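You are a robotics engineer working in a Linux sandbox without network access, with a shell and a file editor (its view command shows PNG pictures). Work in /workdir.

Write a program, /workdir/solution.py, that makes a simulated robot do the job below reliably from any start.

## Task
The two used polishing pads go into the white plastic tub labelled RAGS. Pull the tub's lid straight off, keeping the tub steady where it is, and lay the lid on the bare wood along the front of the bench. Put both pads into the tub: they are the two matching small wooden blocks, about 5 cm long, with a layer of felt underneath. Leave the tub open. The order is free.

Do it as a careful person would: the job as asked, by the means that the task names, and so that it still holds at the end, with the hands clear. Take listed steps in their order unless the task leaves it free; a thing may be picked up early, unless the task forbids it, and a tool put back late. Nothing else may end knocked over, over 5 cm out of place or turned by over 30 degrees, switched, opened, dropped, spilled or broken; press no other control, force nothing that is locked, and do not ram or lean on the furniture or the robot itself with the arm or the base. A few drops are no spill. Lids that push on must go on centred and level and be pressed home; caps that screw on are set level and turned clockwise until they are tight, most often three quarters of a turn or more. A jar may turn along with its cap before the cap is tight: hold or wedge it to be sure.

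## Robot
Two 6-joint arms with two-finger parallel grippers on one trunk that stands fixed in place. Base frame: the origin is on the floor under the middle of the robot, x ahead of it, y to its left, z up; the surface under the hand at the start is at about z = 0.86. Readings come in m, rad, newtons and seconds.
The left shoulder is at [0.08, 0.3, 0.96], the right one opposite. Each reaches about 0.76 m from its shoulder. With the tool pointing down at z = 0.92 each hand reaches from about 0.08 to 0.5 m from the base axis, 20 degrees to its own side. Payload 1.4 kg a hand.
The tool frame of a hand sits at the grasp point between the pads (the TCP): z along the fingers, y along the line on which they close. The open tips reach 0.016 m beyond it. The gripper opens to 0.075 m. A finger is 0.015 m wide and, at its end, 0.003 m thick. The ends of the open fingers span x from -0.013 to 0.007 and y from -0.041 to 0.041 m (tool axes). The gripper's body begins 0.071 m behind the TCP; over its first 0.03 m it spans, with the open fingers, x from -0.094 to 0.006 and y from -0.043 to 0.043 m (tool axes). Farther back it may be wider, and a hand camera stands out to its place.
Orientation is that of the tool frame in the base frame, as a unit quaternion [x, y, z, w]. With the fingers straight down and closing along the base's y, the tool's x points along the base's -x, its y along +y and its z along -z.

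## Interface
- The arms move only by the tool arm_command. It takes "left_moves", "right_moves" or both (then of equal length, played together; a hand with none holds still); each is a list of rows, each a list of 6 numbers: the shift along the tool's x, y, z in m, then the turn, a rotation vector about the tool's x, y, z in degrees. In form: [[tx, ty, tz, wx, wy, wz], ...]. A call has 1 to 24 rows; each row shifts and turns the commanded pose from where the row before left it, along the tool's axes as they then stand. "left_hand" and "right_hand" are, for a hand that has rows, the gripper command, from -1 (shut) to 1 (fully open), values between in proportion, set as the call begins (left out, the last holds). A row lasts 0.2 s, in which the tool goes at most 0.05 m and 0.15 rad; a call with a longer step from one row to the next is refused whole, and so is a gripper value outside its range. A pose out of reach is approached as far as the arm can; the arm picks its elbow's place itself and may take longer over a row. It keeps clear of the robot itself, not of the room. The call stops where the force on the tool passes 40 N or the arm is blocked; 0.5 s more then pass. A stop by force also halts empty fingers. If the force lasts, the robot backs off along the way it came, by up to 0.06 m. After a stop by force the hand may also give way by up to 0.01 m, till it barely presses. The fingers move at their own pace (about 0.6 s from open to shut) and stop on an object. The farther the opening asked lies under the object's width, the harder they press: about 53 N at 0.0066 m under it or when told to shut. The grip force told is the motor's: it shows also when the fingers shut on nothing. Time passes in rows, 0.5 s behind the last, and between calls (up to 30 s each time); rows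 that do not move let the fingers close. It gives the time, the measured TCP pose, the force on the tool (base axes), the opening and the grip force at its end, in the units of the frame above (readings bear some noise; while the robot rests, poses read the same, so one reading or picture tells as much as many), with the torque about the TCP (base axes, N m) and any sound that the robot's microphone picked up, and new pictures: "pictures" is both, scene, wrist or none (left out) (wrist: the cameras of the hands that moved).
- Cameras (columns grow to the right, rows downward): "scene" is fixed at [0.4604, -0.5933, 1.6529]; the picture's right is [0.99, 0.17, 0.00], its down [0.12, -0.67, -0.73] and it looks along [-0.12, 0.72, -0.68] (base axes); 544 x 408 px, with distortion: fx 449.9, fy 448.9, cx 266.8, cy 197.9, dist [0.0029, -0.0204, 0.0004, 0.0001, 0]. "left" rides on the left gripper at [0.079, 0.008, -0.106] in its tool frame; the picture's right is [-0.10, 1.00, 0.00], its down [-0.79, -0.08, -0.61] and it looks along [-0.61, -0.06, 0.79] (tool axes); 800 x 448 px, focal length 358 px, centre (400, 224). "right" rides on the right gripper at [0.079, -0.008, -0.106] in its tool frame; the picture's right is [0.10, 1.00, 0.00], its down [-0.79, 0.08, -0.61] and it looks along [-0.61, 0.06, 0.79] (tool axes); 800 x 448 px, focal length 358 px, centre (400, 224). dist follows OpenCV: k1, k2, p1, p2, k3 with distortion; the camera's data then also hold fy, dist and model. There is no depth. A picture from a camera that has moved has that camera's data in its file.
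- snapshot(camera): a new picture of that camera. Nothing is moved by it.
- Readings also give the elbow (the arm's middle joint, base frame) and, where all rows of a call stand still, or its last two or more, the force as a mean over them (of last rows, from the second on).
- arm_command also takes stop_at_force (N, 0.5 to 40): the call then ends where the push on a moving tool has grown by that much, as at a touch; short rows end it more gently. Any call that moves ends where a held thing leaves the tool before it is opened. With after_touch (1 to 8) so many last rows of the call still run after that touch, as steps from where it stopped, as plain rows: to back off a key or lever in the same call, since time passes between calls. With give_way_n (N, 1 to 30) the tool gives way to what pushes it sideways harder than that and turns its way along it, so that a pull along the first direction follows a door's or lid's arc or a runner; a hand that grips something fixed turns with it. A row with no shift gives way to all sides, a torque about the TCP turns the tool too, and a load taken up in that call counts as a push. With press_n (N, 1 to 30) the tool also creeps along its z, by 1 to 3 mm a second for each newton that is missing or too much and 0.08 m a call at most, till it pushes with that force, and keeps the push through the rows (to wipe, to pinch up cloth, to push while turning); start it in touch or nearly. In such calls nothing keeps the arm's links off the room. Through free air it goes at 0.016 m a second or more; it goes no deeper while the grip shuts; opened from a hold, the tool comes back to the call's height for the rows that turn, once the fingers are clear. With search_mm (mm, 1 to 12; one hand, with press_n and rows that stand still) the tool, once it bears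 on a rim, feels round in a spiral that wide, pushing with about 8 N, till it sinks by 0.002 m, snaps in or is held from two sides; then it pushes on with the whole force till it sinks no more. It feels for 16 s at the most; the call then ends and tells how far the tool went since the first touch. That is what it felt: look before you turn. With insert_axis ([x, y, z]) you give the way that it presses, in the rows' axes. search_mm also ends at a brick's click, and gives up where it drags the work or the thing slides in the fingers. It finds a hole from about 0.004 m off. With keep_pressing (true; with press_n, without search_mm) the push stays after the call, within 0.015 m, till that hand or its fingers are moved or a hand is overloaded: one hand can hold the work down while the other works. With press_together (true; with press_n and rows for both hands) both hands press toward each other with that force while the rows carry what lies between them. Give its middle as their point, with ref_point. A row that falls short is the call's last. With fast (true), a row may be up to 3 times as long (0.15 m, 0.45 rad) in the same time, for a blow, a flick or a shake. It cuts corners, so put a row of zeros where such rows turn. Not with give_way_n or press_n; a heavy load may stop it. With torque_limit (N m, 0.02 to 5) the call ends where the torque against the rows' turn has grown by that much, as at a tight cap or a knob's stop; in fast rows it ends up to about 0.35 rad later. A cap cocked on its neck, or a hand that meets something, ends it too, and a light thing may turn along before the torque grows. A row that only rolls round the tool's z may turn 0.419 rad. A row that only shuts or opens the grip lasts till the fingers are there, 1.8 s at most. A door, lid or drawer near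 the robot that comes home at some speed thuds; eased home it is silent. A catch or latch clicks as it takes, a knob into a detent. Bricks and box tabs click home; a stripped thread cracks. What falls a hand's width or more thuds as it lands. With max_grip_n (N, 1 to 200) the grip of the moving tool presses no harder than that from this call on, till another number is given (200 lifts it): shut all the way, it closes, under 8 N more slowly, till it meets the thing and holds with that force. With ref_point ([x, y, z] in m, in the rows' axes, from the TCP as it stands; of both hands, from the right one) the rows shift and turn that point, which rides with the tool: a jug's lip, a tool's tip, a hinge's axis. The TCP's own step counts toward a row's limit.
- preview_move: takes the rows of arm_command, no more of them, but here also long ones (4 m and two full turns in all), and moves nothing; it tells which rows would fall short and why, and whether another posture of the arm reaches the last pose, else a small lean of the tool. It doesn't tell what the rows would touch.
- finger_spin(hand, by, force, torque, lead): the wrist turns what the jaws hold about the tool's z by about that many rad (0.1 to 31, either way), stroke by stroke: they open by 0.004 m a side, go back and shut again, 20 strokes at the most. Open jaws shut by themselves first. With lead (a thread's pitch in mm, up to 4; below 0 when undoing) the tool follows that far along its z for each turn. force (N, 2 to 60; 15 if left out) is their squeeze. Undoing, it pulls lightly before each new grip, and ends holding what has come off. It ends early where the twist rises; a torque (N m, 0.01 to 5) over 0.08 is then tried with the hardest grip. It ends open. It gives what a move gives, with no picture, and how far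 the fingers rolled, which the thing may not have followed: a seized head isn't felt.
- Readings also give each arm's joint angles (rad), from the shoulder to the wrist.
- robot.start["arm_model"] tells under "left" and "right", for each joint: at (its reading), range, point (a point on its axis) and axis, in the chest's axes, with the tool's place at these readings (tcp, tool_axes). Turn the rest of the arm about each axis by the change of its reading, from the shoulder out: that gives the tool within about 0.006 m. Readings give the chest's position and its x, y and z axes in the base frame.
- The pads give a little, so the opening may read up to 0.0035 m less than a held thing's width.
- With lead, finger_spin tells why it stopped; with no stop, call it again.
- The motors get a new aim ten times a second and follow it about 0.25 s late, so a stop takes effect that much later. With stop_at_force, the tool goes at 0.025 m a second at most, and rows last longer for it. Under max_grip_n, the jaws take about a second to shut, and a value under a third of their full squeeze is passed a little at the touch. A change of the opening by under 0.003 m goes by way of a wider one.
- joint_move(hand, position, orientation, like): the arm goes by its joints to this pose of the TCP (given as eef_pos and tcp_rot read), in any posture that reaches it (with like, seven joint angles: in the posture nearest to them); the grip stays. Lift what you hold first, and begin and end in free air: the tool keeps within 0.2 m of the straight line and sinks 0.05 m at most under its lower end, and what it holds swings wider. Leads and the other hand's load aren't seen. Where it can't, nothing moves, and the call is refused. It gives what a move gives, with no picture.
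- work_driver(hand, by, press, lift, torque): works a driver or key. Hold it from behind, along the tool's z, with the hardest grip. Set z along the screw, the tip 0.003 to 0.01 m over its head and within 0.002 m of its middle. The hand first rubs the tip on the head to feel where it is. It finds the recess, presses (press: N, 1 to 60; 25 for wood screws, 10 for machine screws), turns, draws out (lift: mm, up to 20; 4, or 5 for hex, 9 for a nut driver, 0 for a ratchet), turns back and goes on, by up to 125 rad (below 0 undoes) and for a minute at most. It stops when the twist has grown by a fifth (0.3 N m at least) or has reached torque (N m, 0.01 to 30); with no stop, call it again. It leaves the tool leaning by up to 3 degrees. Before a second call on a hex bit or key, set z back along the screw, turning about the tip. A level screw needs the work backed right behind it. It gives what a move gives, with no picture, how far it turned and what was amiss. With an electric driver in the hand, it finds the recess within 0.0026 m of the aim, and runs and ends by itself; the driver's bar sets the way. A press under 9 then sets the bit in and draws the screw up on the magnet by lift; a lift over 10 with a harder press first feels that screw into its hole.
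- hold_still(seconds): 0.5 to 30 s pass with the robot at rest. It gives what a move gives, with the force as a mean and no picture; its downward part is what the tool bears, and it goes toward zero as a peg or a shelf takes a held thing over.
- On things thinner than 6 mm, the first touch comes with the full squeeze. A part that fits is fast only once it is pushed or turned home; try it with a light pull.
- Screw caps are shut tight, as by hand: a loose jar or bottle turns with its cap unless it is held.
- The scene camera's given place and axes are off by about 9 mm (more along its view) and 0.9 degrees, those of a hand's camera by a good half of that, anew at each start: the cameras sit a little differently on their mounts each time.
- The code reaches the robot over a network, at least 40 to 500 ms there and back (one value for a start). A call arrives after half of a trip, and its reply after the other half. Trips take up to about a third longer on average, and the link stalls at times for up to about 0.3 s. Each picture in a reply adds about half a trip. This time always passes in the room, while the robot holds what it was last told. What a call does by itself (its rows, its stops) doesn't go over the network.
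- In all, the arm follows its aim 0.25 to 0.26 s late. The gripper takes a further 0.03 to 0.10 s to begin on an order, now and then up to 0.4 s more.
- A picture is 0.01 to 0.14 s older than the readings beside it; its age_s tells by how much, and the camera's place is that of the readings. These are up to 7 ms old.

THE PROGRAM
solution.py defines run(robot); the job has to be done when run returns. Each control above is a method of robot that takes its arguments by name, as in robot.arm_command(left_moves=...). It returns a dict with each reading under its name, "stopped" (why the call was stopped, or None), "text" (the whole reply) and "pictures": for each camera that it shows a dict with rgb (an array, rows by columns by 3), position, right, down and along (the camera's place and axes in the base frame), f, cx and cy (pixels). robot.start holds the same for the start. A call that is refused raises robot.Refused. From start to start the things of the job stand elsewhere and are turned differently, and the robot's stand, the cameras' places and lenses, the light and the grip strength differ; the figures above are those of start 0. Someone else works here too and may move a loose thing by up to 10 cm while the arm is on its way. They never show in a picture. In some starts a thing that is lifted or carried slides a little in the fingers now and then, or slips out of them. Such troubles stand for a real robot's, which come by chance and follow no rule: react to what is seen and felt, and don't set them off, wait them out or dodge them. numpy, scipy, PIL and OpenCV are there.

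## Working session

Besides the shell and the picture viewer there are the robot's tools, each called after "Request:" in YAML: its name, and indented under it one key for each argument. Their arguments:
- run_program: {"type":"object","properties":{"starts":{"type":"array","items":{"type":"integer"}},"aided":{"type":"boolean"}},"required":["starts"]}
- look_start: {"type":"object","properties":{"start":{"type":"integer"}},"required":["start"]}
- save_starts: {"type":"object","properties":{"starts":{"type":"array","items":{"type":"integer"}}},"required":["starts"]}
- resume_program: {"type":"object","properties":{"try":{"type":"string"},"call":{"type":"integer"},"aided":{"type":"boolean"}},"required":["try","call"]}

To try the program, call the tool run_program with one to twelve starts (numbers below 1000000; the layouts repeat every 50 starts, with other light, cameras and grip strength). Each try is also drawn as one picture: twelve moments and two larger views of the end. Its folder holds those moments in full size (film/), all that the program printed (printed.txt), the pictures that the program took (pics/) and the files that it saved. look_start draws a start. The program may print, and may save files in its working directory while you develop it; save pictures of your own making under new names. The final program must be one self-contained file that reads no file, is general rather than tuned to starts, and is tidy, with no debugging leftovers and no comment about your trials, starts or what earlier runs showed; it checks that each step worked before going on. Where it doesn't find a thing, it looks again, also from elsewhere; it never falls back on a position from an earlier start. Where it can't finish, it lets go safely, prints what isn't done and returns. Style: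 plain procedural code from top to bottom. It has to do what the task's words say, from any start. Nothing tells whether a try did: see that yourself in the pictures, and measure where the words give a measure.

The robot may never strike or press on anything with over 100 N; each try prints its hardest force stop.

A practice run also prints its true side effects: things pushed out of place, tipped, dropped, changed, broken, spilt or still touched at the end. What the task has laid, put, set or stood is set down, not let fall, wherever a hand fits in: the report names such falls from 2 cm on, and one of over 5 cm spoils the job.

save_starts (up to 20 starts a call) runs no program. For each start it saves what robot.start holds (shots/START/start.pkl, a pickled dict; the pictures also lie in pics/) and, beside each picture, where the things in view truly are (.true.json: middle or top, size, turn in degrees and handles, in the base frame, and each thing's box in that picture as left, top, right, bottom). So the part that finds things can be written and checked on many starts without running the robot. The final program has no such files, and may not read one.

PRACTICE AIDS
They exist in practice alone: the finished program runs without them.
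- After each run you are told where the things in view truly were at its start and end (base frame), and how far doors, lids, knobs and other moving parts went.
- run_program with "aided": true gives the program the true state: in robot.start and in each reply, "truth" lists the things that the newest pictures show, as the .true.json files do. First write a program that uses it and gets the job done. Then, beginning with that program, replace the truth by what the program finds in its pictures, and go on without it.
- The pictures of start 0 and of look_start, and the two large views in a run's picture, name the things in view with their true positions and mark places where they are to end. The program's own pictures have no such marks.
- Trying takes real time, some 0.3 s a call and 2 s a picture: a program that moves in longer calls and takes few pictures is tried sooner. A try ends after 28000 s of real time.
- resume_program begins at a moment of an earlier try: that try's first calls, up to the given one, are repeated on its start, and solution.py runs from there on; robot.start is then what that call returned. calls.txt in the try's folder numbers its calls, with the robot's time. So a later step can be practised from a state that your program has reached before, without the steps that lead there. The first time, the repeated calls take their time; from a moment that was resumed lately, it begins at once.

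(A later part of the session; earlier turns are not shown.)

Request:
run_program:
  starts: [39]
  aided: true

```text
start 39: the program ran to its end; ended at 210 s after 118 calls; force stops 0; side effects: none; picture: runs/072_start39/film.png
truly, at the start (base frame, m): white tub middle [0.53, 0.003, 0.935], turned 5.0 degrees; felt oil pad middle [0.482, -0.105, 0.874], turned -14.0 degrees; felt wax pad middle [0.442, -0.244, 0.874], turned 15.0 degrees; sanding block middle [0.715, 0.27, 0.878], turned -2.0 degrees; oil dish middle [0.695, 0.18, 0.874], turned -90.0 degrees; white tub lid middle [0.53, 0.003, 1.014], turned 5.0 degrees; practice fingerboard middle [0.745, 0.465, 0.875], turned -90.0 degrees; bone nut blank middle [0.735, 0.095, 0.866], turned -82.0 degrees; guitar bridge middle [0.695, -0.215, 0.869], turned -10.0 degrees; fret hammer middle [0.775, 0.375, 0.87], turned 0.0 degrees; D tuning key middle [0.799, 0.165, 0.905], turned to -0.0 degrees (shut 0.0, open 360.0); steel screw dish middle [0.695, -0.115, 0.872], turned -90.0 degrees; A tuning key middle [0.799, 0.13, 0.914], turned to -0.0 degrees (shut 0.0, open 360.0)
truly, at the end (base frame, m): white tub middle [0.537, 0.005, 0.935], turned 7.0 degrees; bench front strip top [0.505, -0.65, 0.86], turned -90.0 degrees; white tub lid middle [0.5, 0.206, 0.863], turned 94.0 degrees
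truly, parts that move: D tuning key turns from 0 (shut) to 360 (open) degrees: -0 at the start, -0 to -0 on the way, -0 at the end; A tuning key turns from 0 (shut) to 360 (open) degrees: -0 at the start, -0 to -0 on the way, -0 at the end; low E tuning key turns from 0 (shut) to 360 (open) degrees: -0 at the start, -0 to -0 on the way, -0 at the end; first new fret slides from 0 (shut) to 2 (open) mm: 0 at the start, 0 to 0 on the way, 0 at the end; second new fret slides from 0 (shut) to 2 (open) mm: 0 at the start, 0 to 0 on the way, 0 at the end; pickup selector switch turns from -22 (shut) to 22 (open) degrees: -0 at the start, -0 to -0 on the way, -0 at the end; high E tuning key turns from 0 (shut) to 360 (open) degrees: 0 at the start, 0 to 0 on the way, 0 at the end; B tuning key turns from 0 (shut) to 360 (open) degrees: 0 at the start, 0 to 0 on the way, 0 at the end
Setback: the right camera does not show the pad where it was expected.
```

```bash
cd /workdir; ls runs/067_start39/pics | grep png | tr '\n' ' '; echo; grep -n snapshot runs/067_start39/calls.txt | cut -d: -f2 | cut -d' ' -f1,2 | head -42 | tr '\n' ';'; echo; grep "plan\|grip\|^\[[0-9]* t=[0-9]*\] [a-z]" runs/072_start39/log.txt | sed -n 3,18p | cut -c1-200
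```

```text
000_left.png 000_right.png 000_scene.png 001_scene.png 006_scene.png 008_right.png 014_left.png 015_right.png 018_left.png 019_right.png 059_scene.png 061_right.png 064_right.png 068_left.png 070_left.png 077_left.png 078_right.png 082_left.png 083_right.png 113_scene.png 115_right.png 117_right.png 121_left.png 123_left.png 130_left.png 131_right.png 134_left.png 135_right.png 166_scene.png 168_right.png 170_right.png 174_left.png 176_left.png 182_left.png 183_right.png 186_left.png 187_right.png 222_left.png 236_scene.png 238_right.png 240_right.png 242_right.png 248_right.png 256_scene.png 258_right.png 260_right.png 262_right.png 270_right.png 277_scene.png 279_right.png 
1 0.3;5 6.9;7 10.8;11 24.5;12 26.8;14 31.3;15 32.0;46 81.9;48 86.2;50 90.5;53 97.6;55 102.5;60 118.2;61 120.6;64 126.1;65 126.8;90 170.0;92 174.4;94 178.8;97 186.2;99 191.3;104 207.2;105 209.7;108 215.2;109 215.9;136 261.1;138 265.6;140 270.2;143 277.8;145 282.9;150 299.1;151 301.8;154 307.0;155 307.7;187 353.4;199 384.4;201 388.2;203 393.1;205 395.5;211 404.2;218 420.7;220 424.6;
[7 t=11]   plan 0.59 left {'left': (-87, 'skew', 10, 'pitch', -0.06, 'roll', -1, 'shift', 0.014, 'half', 0.047), 'right': (93, 'skew', -18, 'pitch', -0.0, 'roll', -1, 'shift', -0.014, 'half', 0.047)}
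[7 t=11] brace_tub
[17 t=34] loosen_lid
[23 t=46]   grip left 0.011 -> 0.0111 0.1 true tcp [0.551 0.073 0.999]
[24 t=47]   grip left 0.015 -> 0.015 0.0 true tcp [0.551 0.073 1.   ]
[25 t=48]   grip left 0.022 -> 0.0219 0.0 true tcp [0.55  0.073 1.001]
[29 t=53]   grip left 0.004 -> 0.0039 0.1 true tcp [0.552 0.071 1.   ]
[30 t=54] draw_lid
[35 t=62]   grip left 0 -> 0.006 14.6 true tcp [0.55  0.069 1.015]
[40 t=70]   grip left 0.026 -> 0.0261 0.1 true tcp [0.548 0.092 1.022]
[41 t=70] lift_lid
[46 t=76]   grip left 0 -> 0.006 59.3 true tcp [0.548 0.073 1.014]
[50 t=82] lay_lid
[56 t=100]   grip left 0.026 -> 0.0261 0.4 true tcp [0.477 0.213 0.905]
[60 t=105] look_for_tub
[62 t=109] look_over_bench
```

```bash
cd /workdir; ls src dev | head -100; wc -l src/*.py; cat dev/build.sh
```

```text
dev:
build.sh
cands.pkl
cur.py
e1.py
e10.py
e11.py
e12.py
e13.py
e14.py
e15.py
e16.py
e17.py
e18.py
e19.py
e2.py
e20.py
e21.py
e22.py
e23.py
e24.py
e3.py
e4.py
e5.py
e6.py
e7.py
e8.py
e9.py
ed.py
ex.py
final_v1.py
fit.py
geo.py
kin.py
ladder.py
lag.py
lg.sh
lib.py
mk.sh
mont.py
mv.py
off.py
peek2.py
s32.pkl
sum.sh
t1.py
t10.py
t11.py
t12.py
t13.py
t14.py
t15.py
t16.py
t17.py
t18.py
t19.py
t2.py
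t20.py
t21.py
t22.py
t23.py
t24.py
t25.py
t26.py
t27.py
t28.py
t29.py
t3.py
t30.py
t4.py
t40.py
t41.py
t42.py
t43.py
t44.py
t45.py
t46.py
t47.py
t48.py
t49.py
t5.py
t50.py
t51.py
t52.py
t53.py
t54.py
t55.py
t56.py
t57.py
t58.py
t59.py
t6.py
t60.py
t61.py
t62.py
t63.py
t64.py
t65.py
t66.py
t67.py
  225 src/a_geometry.py
  210 src/b_motion.py
  354 src/c_vision.py
  221 src/d_plans.py
  231 src/e_looks.py
  314 src/f_job.py
 1555 total
#!/bin/bash
cd /workdir; cat src/[a-y]_*.py "$@" > solution.py; python3 -c "import ast;ast.parse(open('solution.py').read())"; wc -l solution.py
```

```bash
cd /workdir; cat src/f_job.py
```

```text
# ---------------------------------------------------------------- the lid


def take_hold(s, hand, name, width, open_to, force=FULL_GRIP):
    """Shut the fingers on a thing of that width; on anything else, or nothing, they open again."""
    set_grip(s, hand, 0, force=force)
    if abs(opening_of(s, hand) + 0.001 - width) > 0.003 + 0.06 * width:
        set_grip(s, hand, open_to)
        raise Setback(f"the {hand} hand did not get hold of the {name}")
    s.held = SimpleNamespace(hand=hand, name=name, width=width, taken_at=true_pose(s, hand))


def check_hold(s):
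    """Make sure that the held thing is still between the fingers."""
    held = s.held
    if opening_of(s, held.hand) < EMPTY_OPENING:
        s.held, s.load[held.hand] = None, ()
        raise Setback(f"the {held.name} has slipped out of the {held.hand} hand")


def let_go(s, hand, opening):
    s.held, s.load[hand] = None, ()
    set_grip(s, hand, opening)


def brace_tub(s, plan):
    """Bring both hands up to opposite walls and let their cameras measure where they stand."""
    for hand, hold in plan.holds.items():
        forget_error(s, hand)
        travel(s, hand, *off_wall(s, hold, STAND_OFF), rest=2, openings={hand: BRACE_OPENING})
    edges = open_tub_edges if s.lid_loose else shut_tub_edges
    expected = s.tub
    offset = sight_tub(s, SIDE, edges, 0.054)
    if length(offset) > 0.045 and not missed_at(s, expected):
        s.misses.append(expected)  # if the scene camera shows it there once more, that camera is off
        raise Setback("the tub is not where it was expected")
    shift_scene(s, offset)
    settle(s, {hand: off_wall(s, hold, 0.06) for hand, hold in plan.holds.items()}, tries=2)
    sight_tub(s, SIDE, edges, 0.018, again=True)


def squeeze(s, plan, rests, force):
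    """Press the tub between the hands, and a little down onto the bench; both must stay where they are."""
    press(s, rests, {plan.hand: force * plan.inward, OTHER[plan.hand]: -force * (plan.inward + 0.25 * UP)})
    if max(length(tool_pose(s, hand)[0] - arm_pose(hand, q)[0]) for hand, q in rests.items()) > 0.012:
        raise Setback("the fingers are sliding on the tub's walls")


def feel_wall(s, hand, face):
    """Correct where a hand is taken to be by the wall that its fingertips touch."""
    inward, half = wall(s, face)
    tips = place(*true_pose(s, hand), finger_points(opening_of(s, hand))[:4])
    shift, twist = s.error[hand]
    s.error[hand] = shift - (half + ((tips - on_bench(s.tub)) @ inward).max()) * inward, twist


def loosen_lid(s, plan):
    """Steady the tub between the hands and spread one pair of fingers under the brim till the lid pops.

    These fingers point a little upward, so that the lower one holds the wall down while the upper one lifts.
    """
    holds = plan.holds
    for force, pitch in PRISING_TRIES:
        holds = {**holds, plan.hand: repitched(holds[plan.hand], pitch)}
        for distance, tries, near in ((0.009, 3, 0.0015), (0, 2, 0.0025)):
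            settle(s, {hand: off_wall(s, hold, distance) for hand, hold in holds.items()}, tries=tries, near=near)
        rests = {hand: posture(s, hand) for hand in SIDE}
        try:
            squeeze(s, plan, rests, 4)
            if not s.lid_loose:
                squeeze(s, plan, rests, force)
            for opening in (0.011, 0.015, 0.02):
                if not s.lid_loose:
                    set_grip(s, plan.hand, opening, rest=1)
            if s.lid_loose:  # a lid that is only just out of its seat snaps back
                set_grip(s, plan.hand, opening_of(s, plan.hand) + 0.007, rest=1)
            squeeze(s, plan, rests, 2)
            for hand, hold in holds.items():
                feel_wall(s, hand, hold.face)
        finally:
            press(s, rests, {hand: np.zeros(3) for hand in SIDE})
        if s.lid_loose:
            return
        shift_hand(s, plan.hand, -0.008 * plan.inward, rest=0)
        set_grip(s, plan.hand, BRACE_OPENING, rest=1)
    raise Setback("the lid has not come loose")


def push_lid_back(s, plan):
    """Slide a lid that lies askew on the tub toward the hand that is to take it, till its far edge is flush."""
    hand = OTHER[plan.hand]
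    for distance, height in ((0.035, 0.003), (0.012, 0.003), (-0.002, 0.003), (0.01, 0.003), (0.002, -0.02)):
        settle(s, {hand: off_wall(s, plan.holds[hand]._replace(height=RIM + height), distance)}, tries=2)


def fork_lid(s, plan, distances, rise=0.0):
    """Bring the level, open fingers round the lid's edge, by these distances from the wall; returns their hold."""
    hand = plan.hand
    hold = repitched(plan.holds[hand], 0)._replace(height=RIM + LID_THICKNESS / 2 + rise)
    glide(s, {hand: aim_at(s, hand, *off_wall(s, hold, distances[0]))}, openings={hand: FORK_OPENING})
    for distance in distances[1:]:
        settle(s, {hand: off_wall(s, hold, distance)}, tries=2)
    return hold


def lid_juts_out(s, plan):
    """Feel whether a lid that has fallen back onto the tub juts out far enough for a deep grip."""
    fork_lid(s, plan, (0.055, 0.04, 0.015))
    set_grip(s, plan.hand, 0, force=GENTLE_GRIP)
    felt = opening_of(s, plan.hand) > EMPTY_OPENING
    set_grip(s, plan.hand, FORK_OPENING)
    return felt


def draw_lid(s, plan):
    """Raise the lid a little by its narrow brim and rest it on the rim nearer to the hand, for a deeper grip."""
    fork_lid(s, plan, (0.02, 0.01, -0.0015), rise=0.003)  # the prised edge stands a little proud
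    take_hold(s, plan.hand, "lid", LID_THICKNESS, FORK_OPENING, GENTLE_GRIP)
    p, R = s.held.taken_at
    try:
        for draw in (0, LID_DRAW):
            if not s.lid_loose:
                raise Setback("the lid has snapped shut again")
            settle(s, {plan.hand: (p - draw * plan.inward + 0.006 * UP, R)}, 0.005, tries=2, near=0.003)
            check_hold(s)
    finally:
        let_go(s, plan.hand, FORK_OPENING)


def lift_lid(s, plan):
    """Pull the lid straight up and take the steadying hand away; the lid goes back down if the tub comes with it."""
    hand, other = plan.hand, OTHER[plan.hand]
    hold = fork_lid(s, plan, (0.02, 0.014, 0.0045))
    take_hold(s, hand, "lid", LID_THICKNESS, FORK_OPENING)
    p, R = s.held.taken_at
    s.load[hand] = lid_spheres(s.tub - LID_DRAW * plan.inward, p, R)
    s.lid_grip = spin(2, -s.tub[2] - hold.face * np.pi / 2) @ hold.R, hold.face, hold.shift
    settle(s, {hand: (p + 0.04 * UP, R)}, tries=2, near=0.007)
    check_hold(s)
    if tub_came_along(s, hand):
        s.lid_loose = False
        settle(s, {hand: (p, R)}, tries=2)
        let_go(s, hand, FORK_OPENING)
        raise Setback("the lid has snapped shut again")
    settle(s, {other: off_wall(s, plan.holds[other], 0.06)}, tries=1)


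def lay_lid(s):
    """Carry the lid to the bare wood, set its far edge down, lower its near edge and slip the finger out."""
    hand = s.held.hand
    park(s, OTHER[hand])
    level, face, shift = s.lid_grip
    spot = plan_lay(s, hand, level, face, shift)
    far_down, near_down, finger_out = lay_poses(spot, level, LID_HALF[face % 2], shift)
    forget_error(s, hand)
    travel(s, hand, far_down[0] + 0.035 * UP, far_down[1], step=0.025)
    check_hold(s)
    s.lid_off = True
    settle(s, {hand: (far_down[0] - 0.005 * UP, far_down[1])}, tries=1)
    let_go(s, hand, FORK_OPENING)
    for p, R in (near_down, finger_out, (finger_out[0] - 0.05 * finger_out[1][:, 2], finger_out[1])):
        glide(s, {hand: aim_at(s, hand, p, R)}, 0.008)


def take_off_lid(s):
    """Loosen the lid, or go on with one that has fallen back onto the tub; lift it and lay it down."""
    plan = s.brace = s.brace if s.lid_loose else plan_brace(s)
    s.spent.append(plan.hand)
    brace_tub(s, plan)
    if s.lid_loose:
        push_lid_back(s, plan)
        if not lid_juts_out(s, plan):
            draw_lid(s, plan)
    else:
        loosen_lid(s, plan)
        set_grip(s, plan.hand, BRACE_OPENING, rest=1)
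        shift_hand(s, plan.hand, -0.02 * plan.inward, 0.007, rest=0)
        draw_lid(s, plan)
    lift_lid(s, plan)
    lay_lid(s)


# ---------------------------------------------------------------- the pads


def pick_pad(s, pad):
    """Take a pad with the hand that can best bring it to the tub."""
    grasps = [plan_grasp(s, hand, pad) for hand in SIDE]
    grasp = min(grasps, key=lambda g: g.cost + plan_release(s, g.hand, g.load, g.width).cost)
    hand = grasp.hand
    park(s, OTHER[hand])
    s.misses.append(pad)
    forget_error(s, hand)
    for _ in range(3):
        travel(s, hand, *pad_view_pose(s, pad, grasp), rest=2, openings={hand: FULL_OPENING})
        expected, earlier = pad, grasp
        pad = sight_pad(s, hand, pad, 0.07)
        grasp = plan_grasp(s, hand, pad)
        if length((pad - expected)[:2]) < 0.045 and length(turn_vector(grasp.R.T @ earlier.R)) < 0.5:
            break
    settle(s, {hand: (grasp.p - 0.05 * grasp.R[:, 2], grasp.R)}, 0.015, tries=2, near=0.005)
    pad = sight_pad(s, hand, pad, 0)
    grasp = plan_grasp(s, hand, pad, grasp)
    s.pads = other_pads(s, pad)
    settle(s, {hand: (grasp.p - 0.035 * grasp.R[:, 2], grasp.R)}, tries=1, near=0.003)
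    settle(s, {hand: (grasp.p, grasp.R)}, tries=2, near=0.003)
    take_hold(s, hand, "pad", grasp.width, FULL_OPENING)
    s.load[hand] = grasp.load
    s.misses.pop()
    glide(s, {hand: aim_at(s, hand, grasp.lifted, grasp.R)}, 0.015)
    check_hold(s)


def stow_pad(s):
    """Lower the held pad into the tub as far as the hand fits, and let go."""
    hand, width = s.held.hand, s.held.width
    forget_error(s, hand)
    release = plan_release(s, hand, s.load[hand], width)
    travel(s, hand, *tub_view_pose(s, hand, release.azimuth), rest=2)
    check_hold(s)
    sight_tub(s, [hand], open_tub_edges, 0.036)
    release = plan_release(s, hand, s.load[hand], width)
    travel(s, hand, release.above, release.R, step=0.02)
    settle(s, {hand: (release.above, release.R)}, tries=2, near=0.003)
    check_hold(s)
    settle(s, {hand: (release.p, release.R)}, tries=1)
    check_hold(s)
    miss = true_pose(s, hand)[0] - release.p
    if length(miss[:2]) > 0.012 or miss[2] > 0.015:
        raise Setback("the pad did not get into the tub's mouth")
    s.stowed += 1
    let_go(s, hand, width + 0.012)
    glide(s, {hand: aim_at(s, hand, release.above, release.R)}, 0.015)


# ---------------------------------------------------------------- the job


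def wake(robot):
    """The state of the job as it begins."""
    s = SimpleNamespace(robot=robot, reading=robot.start, adrift=set(), held=None,
                        views=[], rival_fits={}, scene_shift=np.zeros(3), strip=None, tub=None, tub_edges=None,
                        brace=None, spent=[], lid=None, lid_grip=None, lid_loose=False, lid_off=False,
                        pads=[], misses=[], stowed=0)
    s.aim = {hand: tool_pose(s, hand) for hand in SIDE}
    s.error = {hand: (np.zeros(3), np.eye(3)) for hand in SIDE}
    s.sag = {hand: np.zeros(6) for hand in SIDE}
    s.load = {hand: () for hand in SIDE}
    s.mount = {hand: find_mount(s, hand) for hand in SIDE}
    return s


def work_on(s):
    """Look at how things stand and do the next part of the job; tells whether there was one."""
    if s.held:
        set_grip(s, s.held.hand, 0)
        check_hold(s)
    look_for_tub(s)
    if s.held:
        (lay_lid if s.held.name == "lid" else stow_pad)(s)
        return True
    look_over_bench(s)
    if any(pad[0] < s.strip + STRIP_DEPTH / 2 and not missed_at(s, pad) for pad in s.pads):
        s.stowed = min(s.stowed, 1)
    if not s.lid_off:
        take_off_lid(s)
    elif s.pads and s.stowed < 2:
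        pick_pad(s, s.pads[0])
        stow_pad(s)
    else:
        return False
    return True


def put_back(s):
    """Set the held thing down where it was taken, or failing that leave it low over the bench."""
    hand, (p, R) = s.held.hand, s.held.taken_at
    with suppress(Setback):
        back_off(s, hand)
        travel(s, hand, p + 0.04 * UP, R, step=0.02)
        glide(s, {hand: aim_at(s, hand, p + 0.003 * UP, R)})
    let_go(s, hand, s.held.width + 0.02)


def run(robot):
    """Do the job part by part, looking anew after each setback, and end with the hands drawn back."""
    s = wake(robot)
    find_tub(s, take_view(s, "scene"))
    with suppress(Setback):
        glide(s, {hand: (s.aim[hand][0] + 0.025 * UP, s.aim[hand][1]) for hand in SIDE}, rest=0)
    troubles = []
    for _ in range(20):
        try:
            if not work_on(s):
                break
        except Setback as trouble:
            print(f"Setback: {trouble}.")
            troubles.append(str(trouble))
            if troubles.count(str(trouble)) > 3:
                break
    if s.held:
        with suppress(Setback):
            put_back(s)
    for hand in SIDE:
        with suppress(Setback):
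            park(s, hand)
    if not s.lid_off:
        print("Not done: the lid has not been taken off and laid down.")
    elif s.lid is None or abs(s.lid[0] - s.strip) > STRIP_DEPTH / 2 - LID_HALF[1]:
        print("Not done for certain: the lid is off, but it has not been seen lying wholly on the bare wood.")
    if s.stowed < 2:
        print(f"Not done: only {s.stowed} of the two pads are known to be in the tub.")
```

```bash
cd /workdir; cat src/a_geometry.py src/b_motion.py
```

```text
"""Open the RAGS tub, lay its lid on the bare wood and put the two polishing pads into it.

The tub is wider than a gripper opens, so both hands steady it by pressing on opposite walls.
One of them eases the lid up from under its brim, takes it by its edge and lifts it off.
Things are found by fitting their outlines to pictures; the same fits tell where the soft arms truly are.
The state of the job is kept in one namespace, s. Lengths are in m, angles in rad and forces in N.
"""
from collections import namedtuple
from contextlib import suppress
from itertools import chain
from types import SimpleNamespace

import cv2
import numpy as np
from scipy.spatial.transform import Rotation

UP = np.array([0.0, 0.0, 1.0])
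BENCH = 0.86
STRIP_DEPTH = 0.24
NEAREST_STRIP = 0.44
TUB_HALF = np.array([0.064, 0.047])
TUB_HEIGHT = 0.15
RIM = BENCH + TUB_HEIGHT
LID_HALF = np.array([0.068, 0.050])
LID_THICKNESS = 0.007
PAD_SIZE = np.array([0.052, 0.032, 0.028])
TUB_SCORE = 0.38
LID_SCORE = 0.55
PAD_SCORE = 0.28

SIDE = {"left": 1, "right": -1}
OTHER = {"left": "right", "right": "left"}
FULL_OPENING = 0.075
EMPTY_OPENING = 0.0026
FULL_GRIP = 200
FINGER_POINTS = 28
TIP = np.array([0.002, 0.0, 0.0155])
WRIST_TO_TCP = np.array([0.044, 0.0, 0.1663])
LINKS = np.array([0.264, 0.2523, 0.074])
ELBOW_BEND = 0.2404
JOINT_LOW = np.array([-2.5, -1.536, ELBOW_BEND + 0.2, -1.536, -1.536, -2.06])
JOINT_HIGH = np.array([2.5, 2.06, 3.05, 1.536, 1.536, 2.06])
JOINT_STIFFNESS = np.array([80.0, 80.0, 80.0, 10.0, 10.0, 10.0])
JOINT_TORQUE = np.array([12.0, 12.0, 12.0, 1.9, 2.3, 2.0])


class Setback(Exception):
    """A step did not work out; the message says what was seen or felt."""


# ---------------------------------------------------------------- geometry


def spin(axis, angle):
    """Rotation matrices about a coordinate axis (0, 1 or 2) for an array of angles."""
    angle = np.asarray(angle, float)
    i, j = (axis + 1) % 3, (axis + 2) % 3
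    R = np.zeros(angle.shape + (3, 3))
    R[..., axis, axis] = 1
    R[..., i, i] = R[..., j, j] = np.cos(angle)
    R[..., j, i] = np.sin(angle)
    R[..., i, j] = -np.sin(angle)
    return R


def turn(vector):
    return Rotation.from_rotvec(vector).as_matrix()


def turn_vector(R):
    return Rotation.from_matrix(R).as_rotvec()


def heading(angle):
    return spin(2, angle)[..., 0]


def wrap(angle, period=2 * np.pi):
    return (angle + period / 2) % period - period / 2


def length(v):
    return np.linalg.norm(v, axis=-1)


def combinations(*values):
    return [v.ravel() for v in np.meshgrid(*values, indexing="ij")]


def attitude(azimuth, pitch, roll=0.0):
    """Tool axes with the fingers toward azimuth, pitch below level; at roll 0 the camera is underneath."""
    return spin(2, azimuth) @ spin(1, np.pi / 2 + pitch) @ spin(2, roll)


def place(p, R, points):
    """Points given in the frames (p, R), in base axes; p and R may be batches."""
    return p[..., None, :] + points @ np.swapaxes(R, -1, -2)


def on_bench(thing, height=0.0):
    """The point above a thing that stands at (x, y, yaw)."""
    return np.array([thing[0], thing[1], BENCH]) + np.multiply.outer(height, UP)


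def outside(points, thing, half, corner):
    """Signed distance, seen from above, to a rounded rectangle at (x, y, yaw)."""
    d = np.abs((points - on_bench(thing)) @ spin(2, thing[2])[:, :2]) - half + corner
    return length(np.maximum(d, 0)) + np.minimum(d.max(-1), 0) - corner


# ---------------------------------------------------------------- arm model


def arm_pose(hand, q):
    """TCP position, tool axes and the places of shoulder, elbow and both wrist joints."""
    base = spin(2, q[..., 0])
    pitch = np.cumsum(q[..., 1:4], -1) - [0, ELBOW_BEND, 0]
    links = np.stack([np.sin(pitch), 0 * pitch, np.cos(pitch)], -1) * LINKS[:, None]
    joints = np.concatenate([0 * links[..., :1, :], np.cumsum(links, -2)], -2) + [0.02, 0, 0]
    joints = place(np.array([0.06, 0.3 * SIDE[hand], 0.96]), base, joints)
    R = base @ spin(1, pitch[..., 2]) @ spin(0, q[..., 4]) @ spin(2, q[..., 5])
    return joints[..., 3, :] + R @ WRIST_TO_TCP, R, joints


def arm_angles(hand, p, R):
    """Joint angles for a tool pose; a pose out of reach gives a straight elbow."""
    wrist = p - R @ WRIST_TO_TCP - [0.06, 0.3 * SIDE[hand], 0.96]
    azimuth = np.arctan2(wrist[..., 1], wrist[..., 0])
    M = spin(2, -azimuth) @ R
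    pitch = np.arctan2(M[..., 0, 2], M[..., 2, 2]) % (2 * np.pi)
    r = length(wrist[..., :2]) - 0.02 - LINKS[2] * np.sin(pitch)
    z = wrist[..., 2] - LINKS[2] * np.cos(pitch)
    a, b = LINKS[:2]
    bend = np.arccos(np.clip((r * r + z * z - a * a - b * b) / (2 * a * b), -1, 1))
    shoulder = np.arctan2(r, z) - np.arctan2(b * np.sin(bend), a + b * np.cos(bend))
    elbow = bend + ELBOW_BEND
    swing = -np.arcsin(np.clip(M[..., 1, 2], -1, 1))
    roll = np.arctan2(M[..., 1, 0], M[..., 1, 1])
    return np.stack([azimuth, shoulder, elbow, pitch - shoulder - elbow, swing, roll], -1)


def slack(q):
    """How far, in rad, a posture is from a joint limit or a straight elbow."""
    return np.minimum(q - JOINT_LOW, JOINT_HIGH - q).min(-1)


def in_range(q):
    """The nearest postures that keep all joints off their limits."""
    return np.clip(q, JOINT_LOW + 0.03, JOINT_HIGH - 0.03)


def reachable(hand, p, R):
    """This tool pose or, near the joints' limits, one that is leant about the fingertips as little as it must be."""
    leans = np.column_stack(combinations(*[np.linspace(-0.3, 0.3, 13)] * 3))
    leant = turn(leans) @ R
    q = arm_angles(hand, p + (R - leant) @ TIP, leant)
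    return arm_pose(hand, in_range(q[np.argmin(length(leans) + 5 * np.maximum(0.09 - slack(q), 0))]))[:2]


def stiction(hand, q):
    """By how much, in rad, friction holds each joint back; in the shoulder it grows with the arm's reach."""
    joints = arm_pose(hand, q)[2]
    return np.array([0.004, 0.027 * (length((joints[3] - joints[0])[:2]) + 0.04), 0.0065, 0.0045, 0.0055, 0.004])


def joint_torques(hand, q, force):
    """The joint torques with which the fingertips exert a force."""
    p, R, joints = arm_pose(hand, q)
    side = spin(2, q[..., 0])[..., 1]
    swing = (R @ spin(2, -q[..., 5]))[..., 0]
    axes = np.stack([0 * side + UP, side, side, side, swing, R[..., 2]], -2)
    pivots = joints[..., [0, 0, 1, 2, 3, 3], :]
    pivots[..., 0, :] = [0.06, 0.3 * SIDE[hand], 0.96]
    levers = (p + R @ TIP)[..., None, :] - pivots
    return (np.cross(axes, levers) * np.asarray(force)[..., None, :]).sum(-1)


def finger_points(opening):
    """Points along the edges of both fingers, tip first, in tool axes."""
    back = np.array([0.0, 0.012, 0.024, 0.036, 0.052, 0.07, 0.086])
    thickness = np.interp(back, [0, 0.028, 0.051, 0.086], [0.003, 0.007, 0.016, 0.027])
    flare = np.interp(back, [0, 0.015, 0.037, 0.086], [-0.004, -0.017, -0.031, -0.09])
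    edges = [(0 * back + 0.008, thickness), (flare, thickness / 2)]
    points = np.array([np.column_stack([x, s * (opening / 2 + y), TIP[2] - back]) for x, y in edges for s in (1, -1)])
    return points.transpose(1, 0, 2).reshape(-1, 3)


def arm_spheres(hand, q, opening, load=()):
    """Centres and radii of spheres that cover the fingers, the hand, its load and the arm."""
    p, R, joints = arm_pose(hand, q)
    body = [[x, y, -0.086, 0.016] for x in (-0.08, -0.044, -0.008) for y in (-0.03, 0.03)]
    body += [[-0.044, 0, -0.125, 0.04], [0.03, 0, -0.12, 0.014], [0.079, 0, -0.112, 0.02]]
    fingers = finger_points(opening)
    tool = np.vstack([np.column_stack([fingers, 0 * fingers[:, 0]]), body, np.reshape(load, (-1, 4))])
    shares = np.array([[0.5, 0.5, 0, 0], [0, 1, 0, 0], [0, 0.75, 0.25, 0], [0, 0.5, 0.5, 0],
                       [0, 0.25, 0.75, 0], [0, 0, 1, 0], [0, 0, 0, 1]])
    motor = joints[..., 3:, :] - 0.055 * (R @ spin(2, -q[..., 5]))[..., None, :, 0]
    centres = np.concatenate([place(p, R, tool[:, :3]), shares @ joints, motor], -2)
    return centres, np.r_[tool[:, 3], 0.04, 0.06, 0.045, 0.04, 0.04, 0.048, 0.042, 0.045]


def room_gap(s, centres, radii):
    """Distance of each sphere from the bench, the things on the mat and the robot's own stand."""
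    x, y, z = np.moveaxis(centres, -1, 0)
    mat = (s.strip or NEAREST_STRIP) + STRIP_DEPTH / 2
    gaps = [z - BENCH,
            np.hypot(np.maximum(mat + 0.02 - x, 0), np.maximum(z - BENCH - 0.035, 0)),
            np.hypot(np.maximum(mat + 0.11 - x, 0), np.maximum(z - BENCH - 0.11, 0)),
            np.hypot(x, y) - 0.06]
    return np.min(gaps, 0) - radii


def tub_gap(s, centres, radii, hollow=False):
    """Distance of each sphere from the tub; when hollow, from its wall alone."""
    aside = outside(centres, s.tub, TUB_HALF + (0 if hollow else 0.004), 0.018)
    above = centres[..., 2] - RIM - (0 if hollow else LID_THICKNESS)
    aside = np.abs(aside) if hollow else aside
    return np.hypot(np.maximum(aside, 0), np.maximum(above, 0)) + np.minimum(np.maximum(aside, above), 0) - radii


def pads_gap(pads, centres, radii):
    """Distance of each sphere from the given pads."""
    above = np.maximum(centres[..., 2] - BENCH - PAD_SIZE[2], 0)
    gaps = [np.hypot(np.maximum(outside(centres, pad, PAD_SIZE[:2] / 2, 0), 0), above) for pad in pads]
    return np.min(gaps + [1 + above], 0) - radii


# ---------------------------------------------------------------- moving


def tool_pose(s, hand):
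    return np.array(s.reading[hand + "_eef_pos"]), Rotation.from_quat(s.reading[hand + "_tcp_rot"]).as_matrix()


def posture(s, hand):
    return arm_angles(hand, *tool_pose(s, hand))


def opening_of(s, hand):
    return s.reading[hand + "_gripper_width"]


def true_pose(s, hand):
    """The tool's pose, corrected by what the hand's camera last saw."""
    p, R = tool_pose(s, hand)
    return p + s.error[hand][0], s.error[hand][1] @ R


def as_read(s, hand, p, R):
    """What the readings show when the tool truly is at this pose."""
    return p - s.error[hand][0], s.error[hand][1].T @ R


def aim_at(s, hand, p, R):
    """The pose to command so that the tool truly gets to this one, as nearly as the arm can."""
    return reachable(hand, *as_read(s, hand, p, R))


def listen(s, reply):
    """Follow the lid by ear: it pops as it comes out of its seat, and snaps if it goes home again."""
    heard = str(reply.get("heard") or "")
    if "pop" in heard or "snap" in heard:
        s.lid_loose = heard.rfind("pop") > heard.rfind("snap")
    return reply


def lose_track(s, hands):
    """After a move that was cut short, a hand's command is known only to lie near its readings."""
    for hand in hands:
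        s.aim[hand] = tool_pose(s, hand)
        s.adrift.add(hand)


def play(s, paths, rest=1, openings=None, **limits):
    """Command each hand through its poses, one a row; a stop is a setback."""
    rows = {}
    for hand, (p, R) in paths.items():
        p, R = np.vstack([s.aim[hand][0], p]), np.concatenate([[s.aim[hand][1]], R])
        back = np.swapaxes(R[:-1], 1, 2)
        shifts = (back @ np.diff(p, axis=0)[..., None])[..., 0]
        rows[hand] = np.hstack([shifts, np.degrees(turn_vector(back @ R[1:]))]).tolist() + [[0.0] * 6] * rest
    grips = {hand + "_hand": 2 * opening / FULL_OPENING - 1 for hand, opening in (openings or {}).items()}
    for first in range(0, max(map(len, rows.values())), 24):
        try:
            moves = {hand + "_moves": r[first:first + 24] for hand, r in rows.items()}
            s.reading = listen(s, s.robot.arm_command(**moves, **grips, **limits))
            trouble = s.reading["stopped"] or ("out of reach" in s.reading["text"] and "a pose was out of reach")
        except s.robot.Refused as refusal:
            trouble = f"a move was refused: {refusal}"
        if trouble:
            lose_track(s, paths)
            raise Setback(trouble)
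    s.aim.update({hand: (p[-1], R[-1]) for hand, (p, R) in paths.items()})


def glide(s, goals, step=0.01, **options):
    """Take the commands of the hands in straight lines to their goals, given as the readings show them."""
    goals = {hand: arm_pose(hand, in_range(arm_angles(hand, *pose)))[:2] for hand, pose in goals.items()}
    turns = {hand: turn_vector(s.aim[hand][1].T @ R) for hand, (p, R) in goals.items()}
    rows = max(max(length(p - s.aim[hand][0]) / step, length(turns[hand]) / 0.08) for hand, (p, R) in goals.items())
    shares = np.linspace(0, 1, int(rows) + 2)[1:, None]
    play(s, {hand: (s.aim[hand][0] + shares * (p - s.aim[hand][0]), s.aim[hand][1] @ turn(shares * turns[hand]))
             for hand, (p, R) in goals.items()}, **options)


def shift_hand(s, hand, vector, step=0.01, **options):
    glide(s, {hand: (s.aim[hand][0] + vector, s.aim[hand][1])}, step, **options)


def set_grip(s, hand, opening, rest=3, force=FULL_GRIP):
    shift_hand(s, hand, np.zeros(3), rest=rest, openings={hand: opening}, max_grip_n=force)


def settle(s, goals, step=0.008, tries=3, near=0.0015):
    """Bring the hands to true poses, leading each joint's command by what its sag and friction hold back."""
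    for _ in range(tries):
        aims, before = {}, {}
        for hand, pose in goals.items():
            p, R = aim_at(s, hand, *pose)
            here, axes = tool_pose(s, hand)
            if length(p - here) > near or length(turn_vector(axes.T @ R)) > 0.02:
                wanted, before[hand] = arm_angles(hand, p, R), posture(s, hand)
                lag = np.clip(arm_angles(hand, *s.aim[hand]) - before[hand], -0.05, 0.05)
                way, friction = wanted - before[hand], stiction(hand, wanted)
                s.sag[hand] = np.clip(s.sag[hand], lag - friction, lag + friction)
                lead = np.where(np.abs(way) < 0.0015, lag, s.sag[hand] + np.sign(way) * friction)
                aims[hand] = arm_pose(hand, wanted + lead)[:2]
        if not aims:
            return
        glide(s, aims, step)
        for hand, q in before.items():
            moved, lag = posture(s, hand) - q, arm_angles(hand, *s.aim[hand]) - posture(s, hand)
            s.sag[hand] = np.where(np.abs(moved) > 0.004, lag - np.sign(moved) * stiction(hand, q), s.sag[hand])


def press(s, rests, forces):
    """Command the hands so far past the postures in which they rest that they push with these forces."""
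    paths = {}
    for hand, q in rests.items():
        loaded = in_range(q + joint_torques(hand, q, forces[hand]) / JOINT_STIFFNESS)
        paths[hand] = arm_pose(hand, np.linspace(arm_angles(hand, *s.aim[hand]), loaded, 6)[1:])[:2]
    play(s, paths)


def clearance(s, hand, q):
    """How much of the room that it needs an arm has in these postures: 1 or more is enough."""
    centres, radii = arm_spheres(hand, q, opening_of(s, hand), s.load[hand])
    centres = centres + s.error[hand][0]
    others, other_radii = arm_spheres(OTHER[hand], posture(s, OTHER[hand]), opening_of(s, OTHER[hand]))
    near = slice(FINGER_POINTS - 4, None)
    between = length(centres[..., ::2, None, :] - others[near]) - radii[::2, None] - other_radii[near]
    gaps = [room_gap(s, centres, radii).min(-1) / 0.035, pads_gap(s.pads, centres, radii).min(-1) / 0.03,
            between.min((-1, -2)) / 0.04, slack(q) / 0.1]
    if s.tub is not None:
        gaps.append(tub_gap(s, centres, radii).min(-1) / 0.055)
    if len(s.load[hand]):
        carried = centres[..., -8 - len(s.load[hand]):-8, 0].mean(-1)
        gaps.append((carried - s.strip + STRIP_DEPTH / 2) / 0.06)
    return np.min(gaps, 0)


def route(s, hand, first, last):
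    """The shortest chain of postures from first to last that keeps as clear as its ends allow."""
    needed = np.minimum(clearance(s, hand, np.array([first, last])) - 0.05, 1)
    shares = np.linspace(0, 1, 25)
    wanted = np.minimum(np.minimum(needed[0] + 3 * shares, needed[1] + 3 * (1 - shares)), 1)
    spread = np.array([0.3, 0.35, 0.35, 0.4, 0.3, 0.3])
    nudges = np.random.default_rng(0).normal(size=(300, 6)) * spread * np.linspace(0, 1.6, 300)[:, None]
    best = -np.inf, None
    for middle in in_range((first + last) / 2 + nudges):
        postures = np.vstack([np.linspace(first, middle, 13)[:-1], np.linspace(middle, last, 13)])
        spare = (clearance(s, hand, postures) - wanted).min()
        if spare > best[0]:
            best = spare, middle
        if spare >= 0:
            break
    if best[0] < -0.5:
        raise Setback(f"the {hand} arm has no clear way to its goal")
    return [first, best[1], last]


def joint_path(hand, postures, step):
    """Tool poses along a chain of postures, evenly paced and at most step apart."""
    dense = np.vstack([np.linspace(a, b, 60) for a, b in zip(postures, postures[1:])])
    p, R, _ = arm_pose(hand, dense)
    turning = np.maximum(length(turn_vector(np.swapaxes(R[:-1], 1, 2) @ R[1:])), np.abs(np.diff(dense, axis=0)).max(1))
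    pace = np.r_[0, np.cumsum(np.maximum(length(np.diff(p, axis=0)) / step, turning / 0.12))]
    marks = np.linspace(0, pace[-1], int(pace[-1]) + 2)[1:]
    return arm_pose(hand, np.column_stack([np.interp(marks, pace, angles) for angles in dense.T]))[:2]


def travel(s, hand, p, R, step=0.035, **options):
    """Move a hand through free air to a true pose."""
    postures = route(s, hand, arm_angles(hand, *s.aim[hand]), arm_angles(hand, *aim_at(s, hand, p, R)))
    play(s, {hand: joint_path(hand, postures, step)}, **options)
    if length(tool_pose(s, hand)[0] - s.aim[hand][0]) > 0.035:
        lose_track(s, [hand])
        raise Setback(f"the {hand} hand did not get to where it was sent")


def back_off(s, hand):
    """Take a hand that is close to something a short straight way into the open."""
    p, R = tool_pose(s, hand)
    here = true_pose(s, hand)[0]
    if s.tub is not None and outside(here, s.tub, TUB_HALF - 0.012, 0.01) < 0 and here[2] < RIM + 0.04:
        shift_hand(s, hand, (RIM + 0.05 - here[2]) * UP, rest=0)
    elif (room := clearance(s, hand, posture(s, hand))) < 0.7:
        ways = np.vstack([-R[:, 2], np.column_stack(combinations([-1, 0, 0.5], [-1, 0, 1], [0.2, 1, 3]))])
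        ways = 0.06 * ways / length(ways)[:, None]
        lines = p + ways[:, None] * np.array([0.1, 0.2, 0.4, 0.7, 1])[:, None]
        postures = arm_angles(hand, lines, np.broadcast_to(R, lines.shape + (3,)))
        gains = np.minimum(clearance(s, hand, postures), 1.2) - room
        merit = gains.sum(1) + 10 * np.minimum(gains, 0).sum(1) + 5 * ways @ [-1, SIDE[hand], 0]
        shift_hand(s, hand, ways[merit.argmax()], step=0.015, rest=0)


def forget_error(s, hand):
    """Keep only the part of a hand's error that changes little with its posture: its height and its lean."""
    shift, twist = s.error[hand]
    s.error[hand] = np.clip(shift * UP, -0.015, 0.015), turn(np.clip(turn_vector(twist) * [1, 1, 0], -0.1, 0.1))


def park(s, hand):
    """Draw a hand back from the bench, out of the scene camera's way."""
    back_off(s, hand)
    forget_error(s, hand)
    p, R = np.array([0.25, 0.43 * SIDE[hand], 1.06]), attitude(0.5 * SIDE[hand], 0.95)
    if length(s.aim[hand][0] - p) > 0.03:
        travel(s, hand, p, R)
    if hand in s.adrift:
        s.adrift.remove(hand)
        with suppress(s.robot.Refused):
            goal = {"position": p.tolist(), "orientation": Rotation.from_matrix(R).as_quat().tolist()}
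            s.reading = listen(s, s.robot.joint_move(hand=hand, like=s.reading[hand + "_joint angles"], **goal))
            s.aim[hand] = p, R
```

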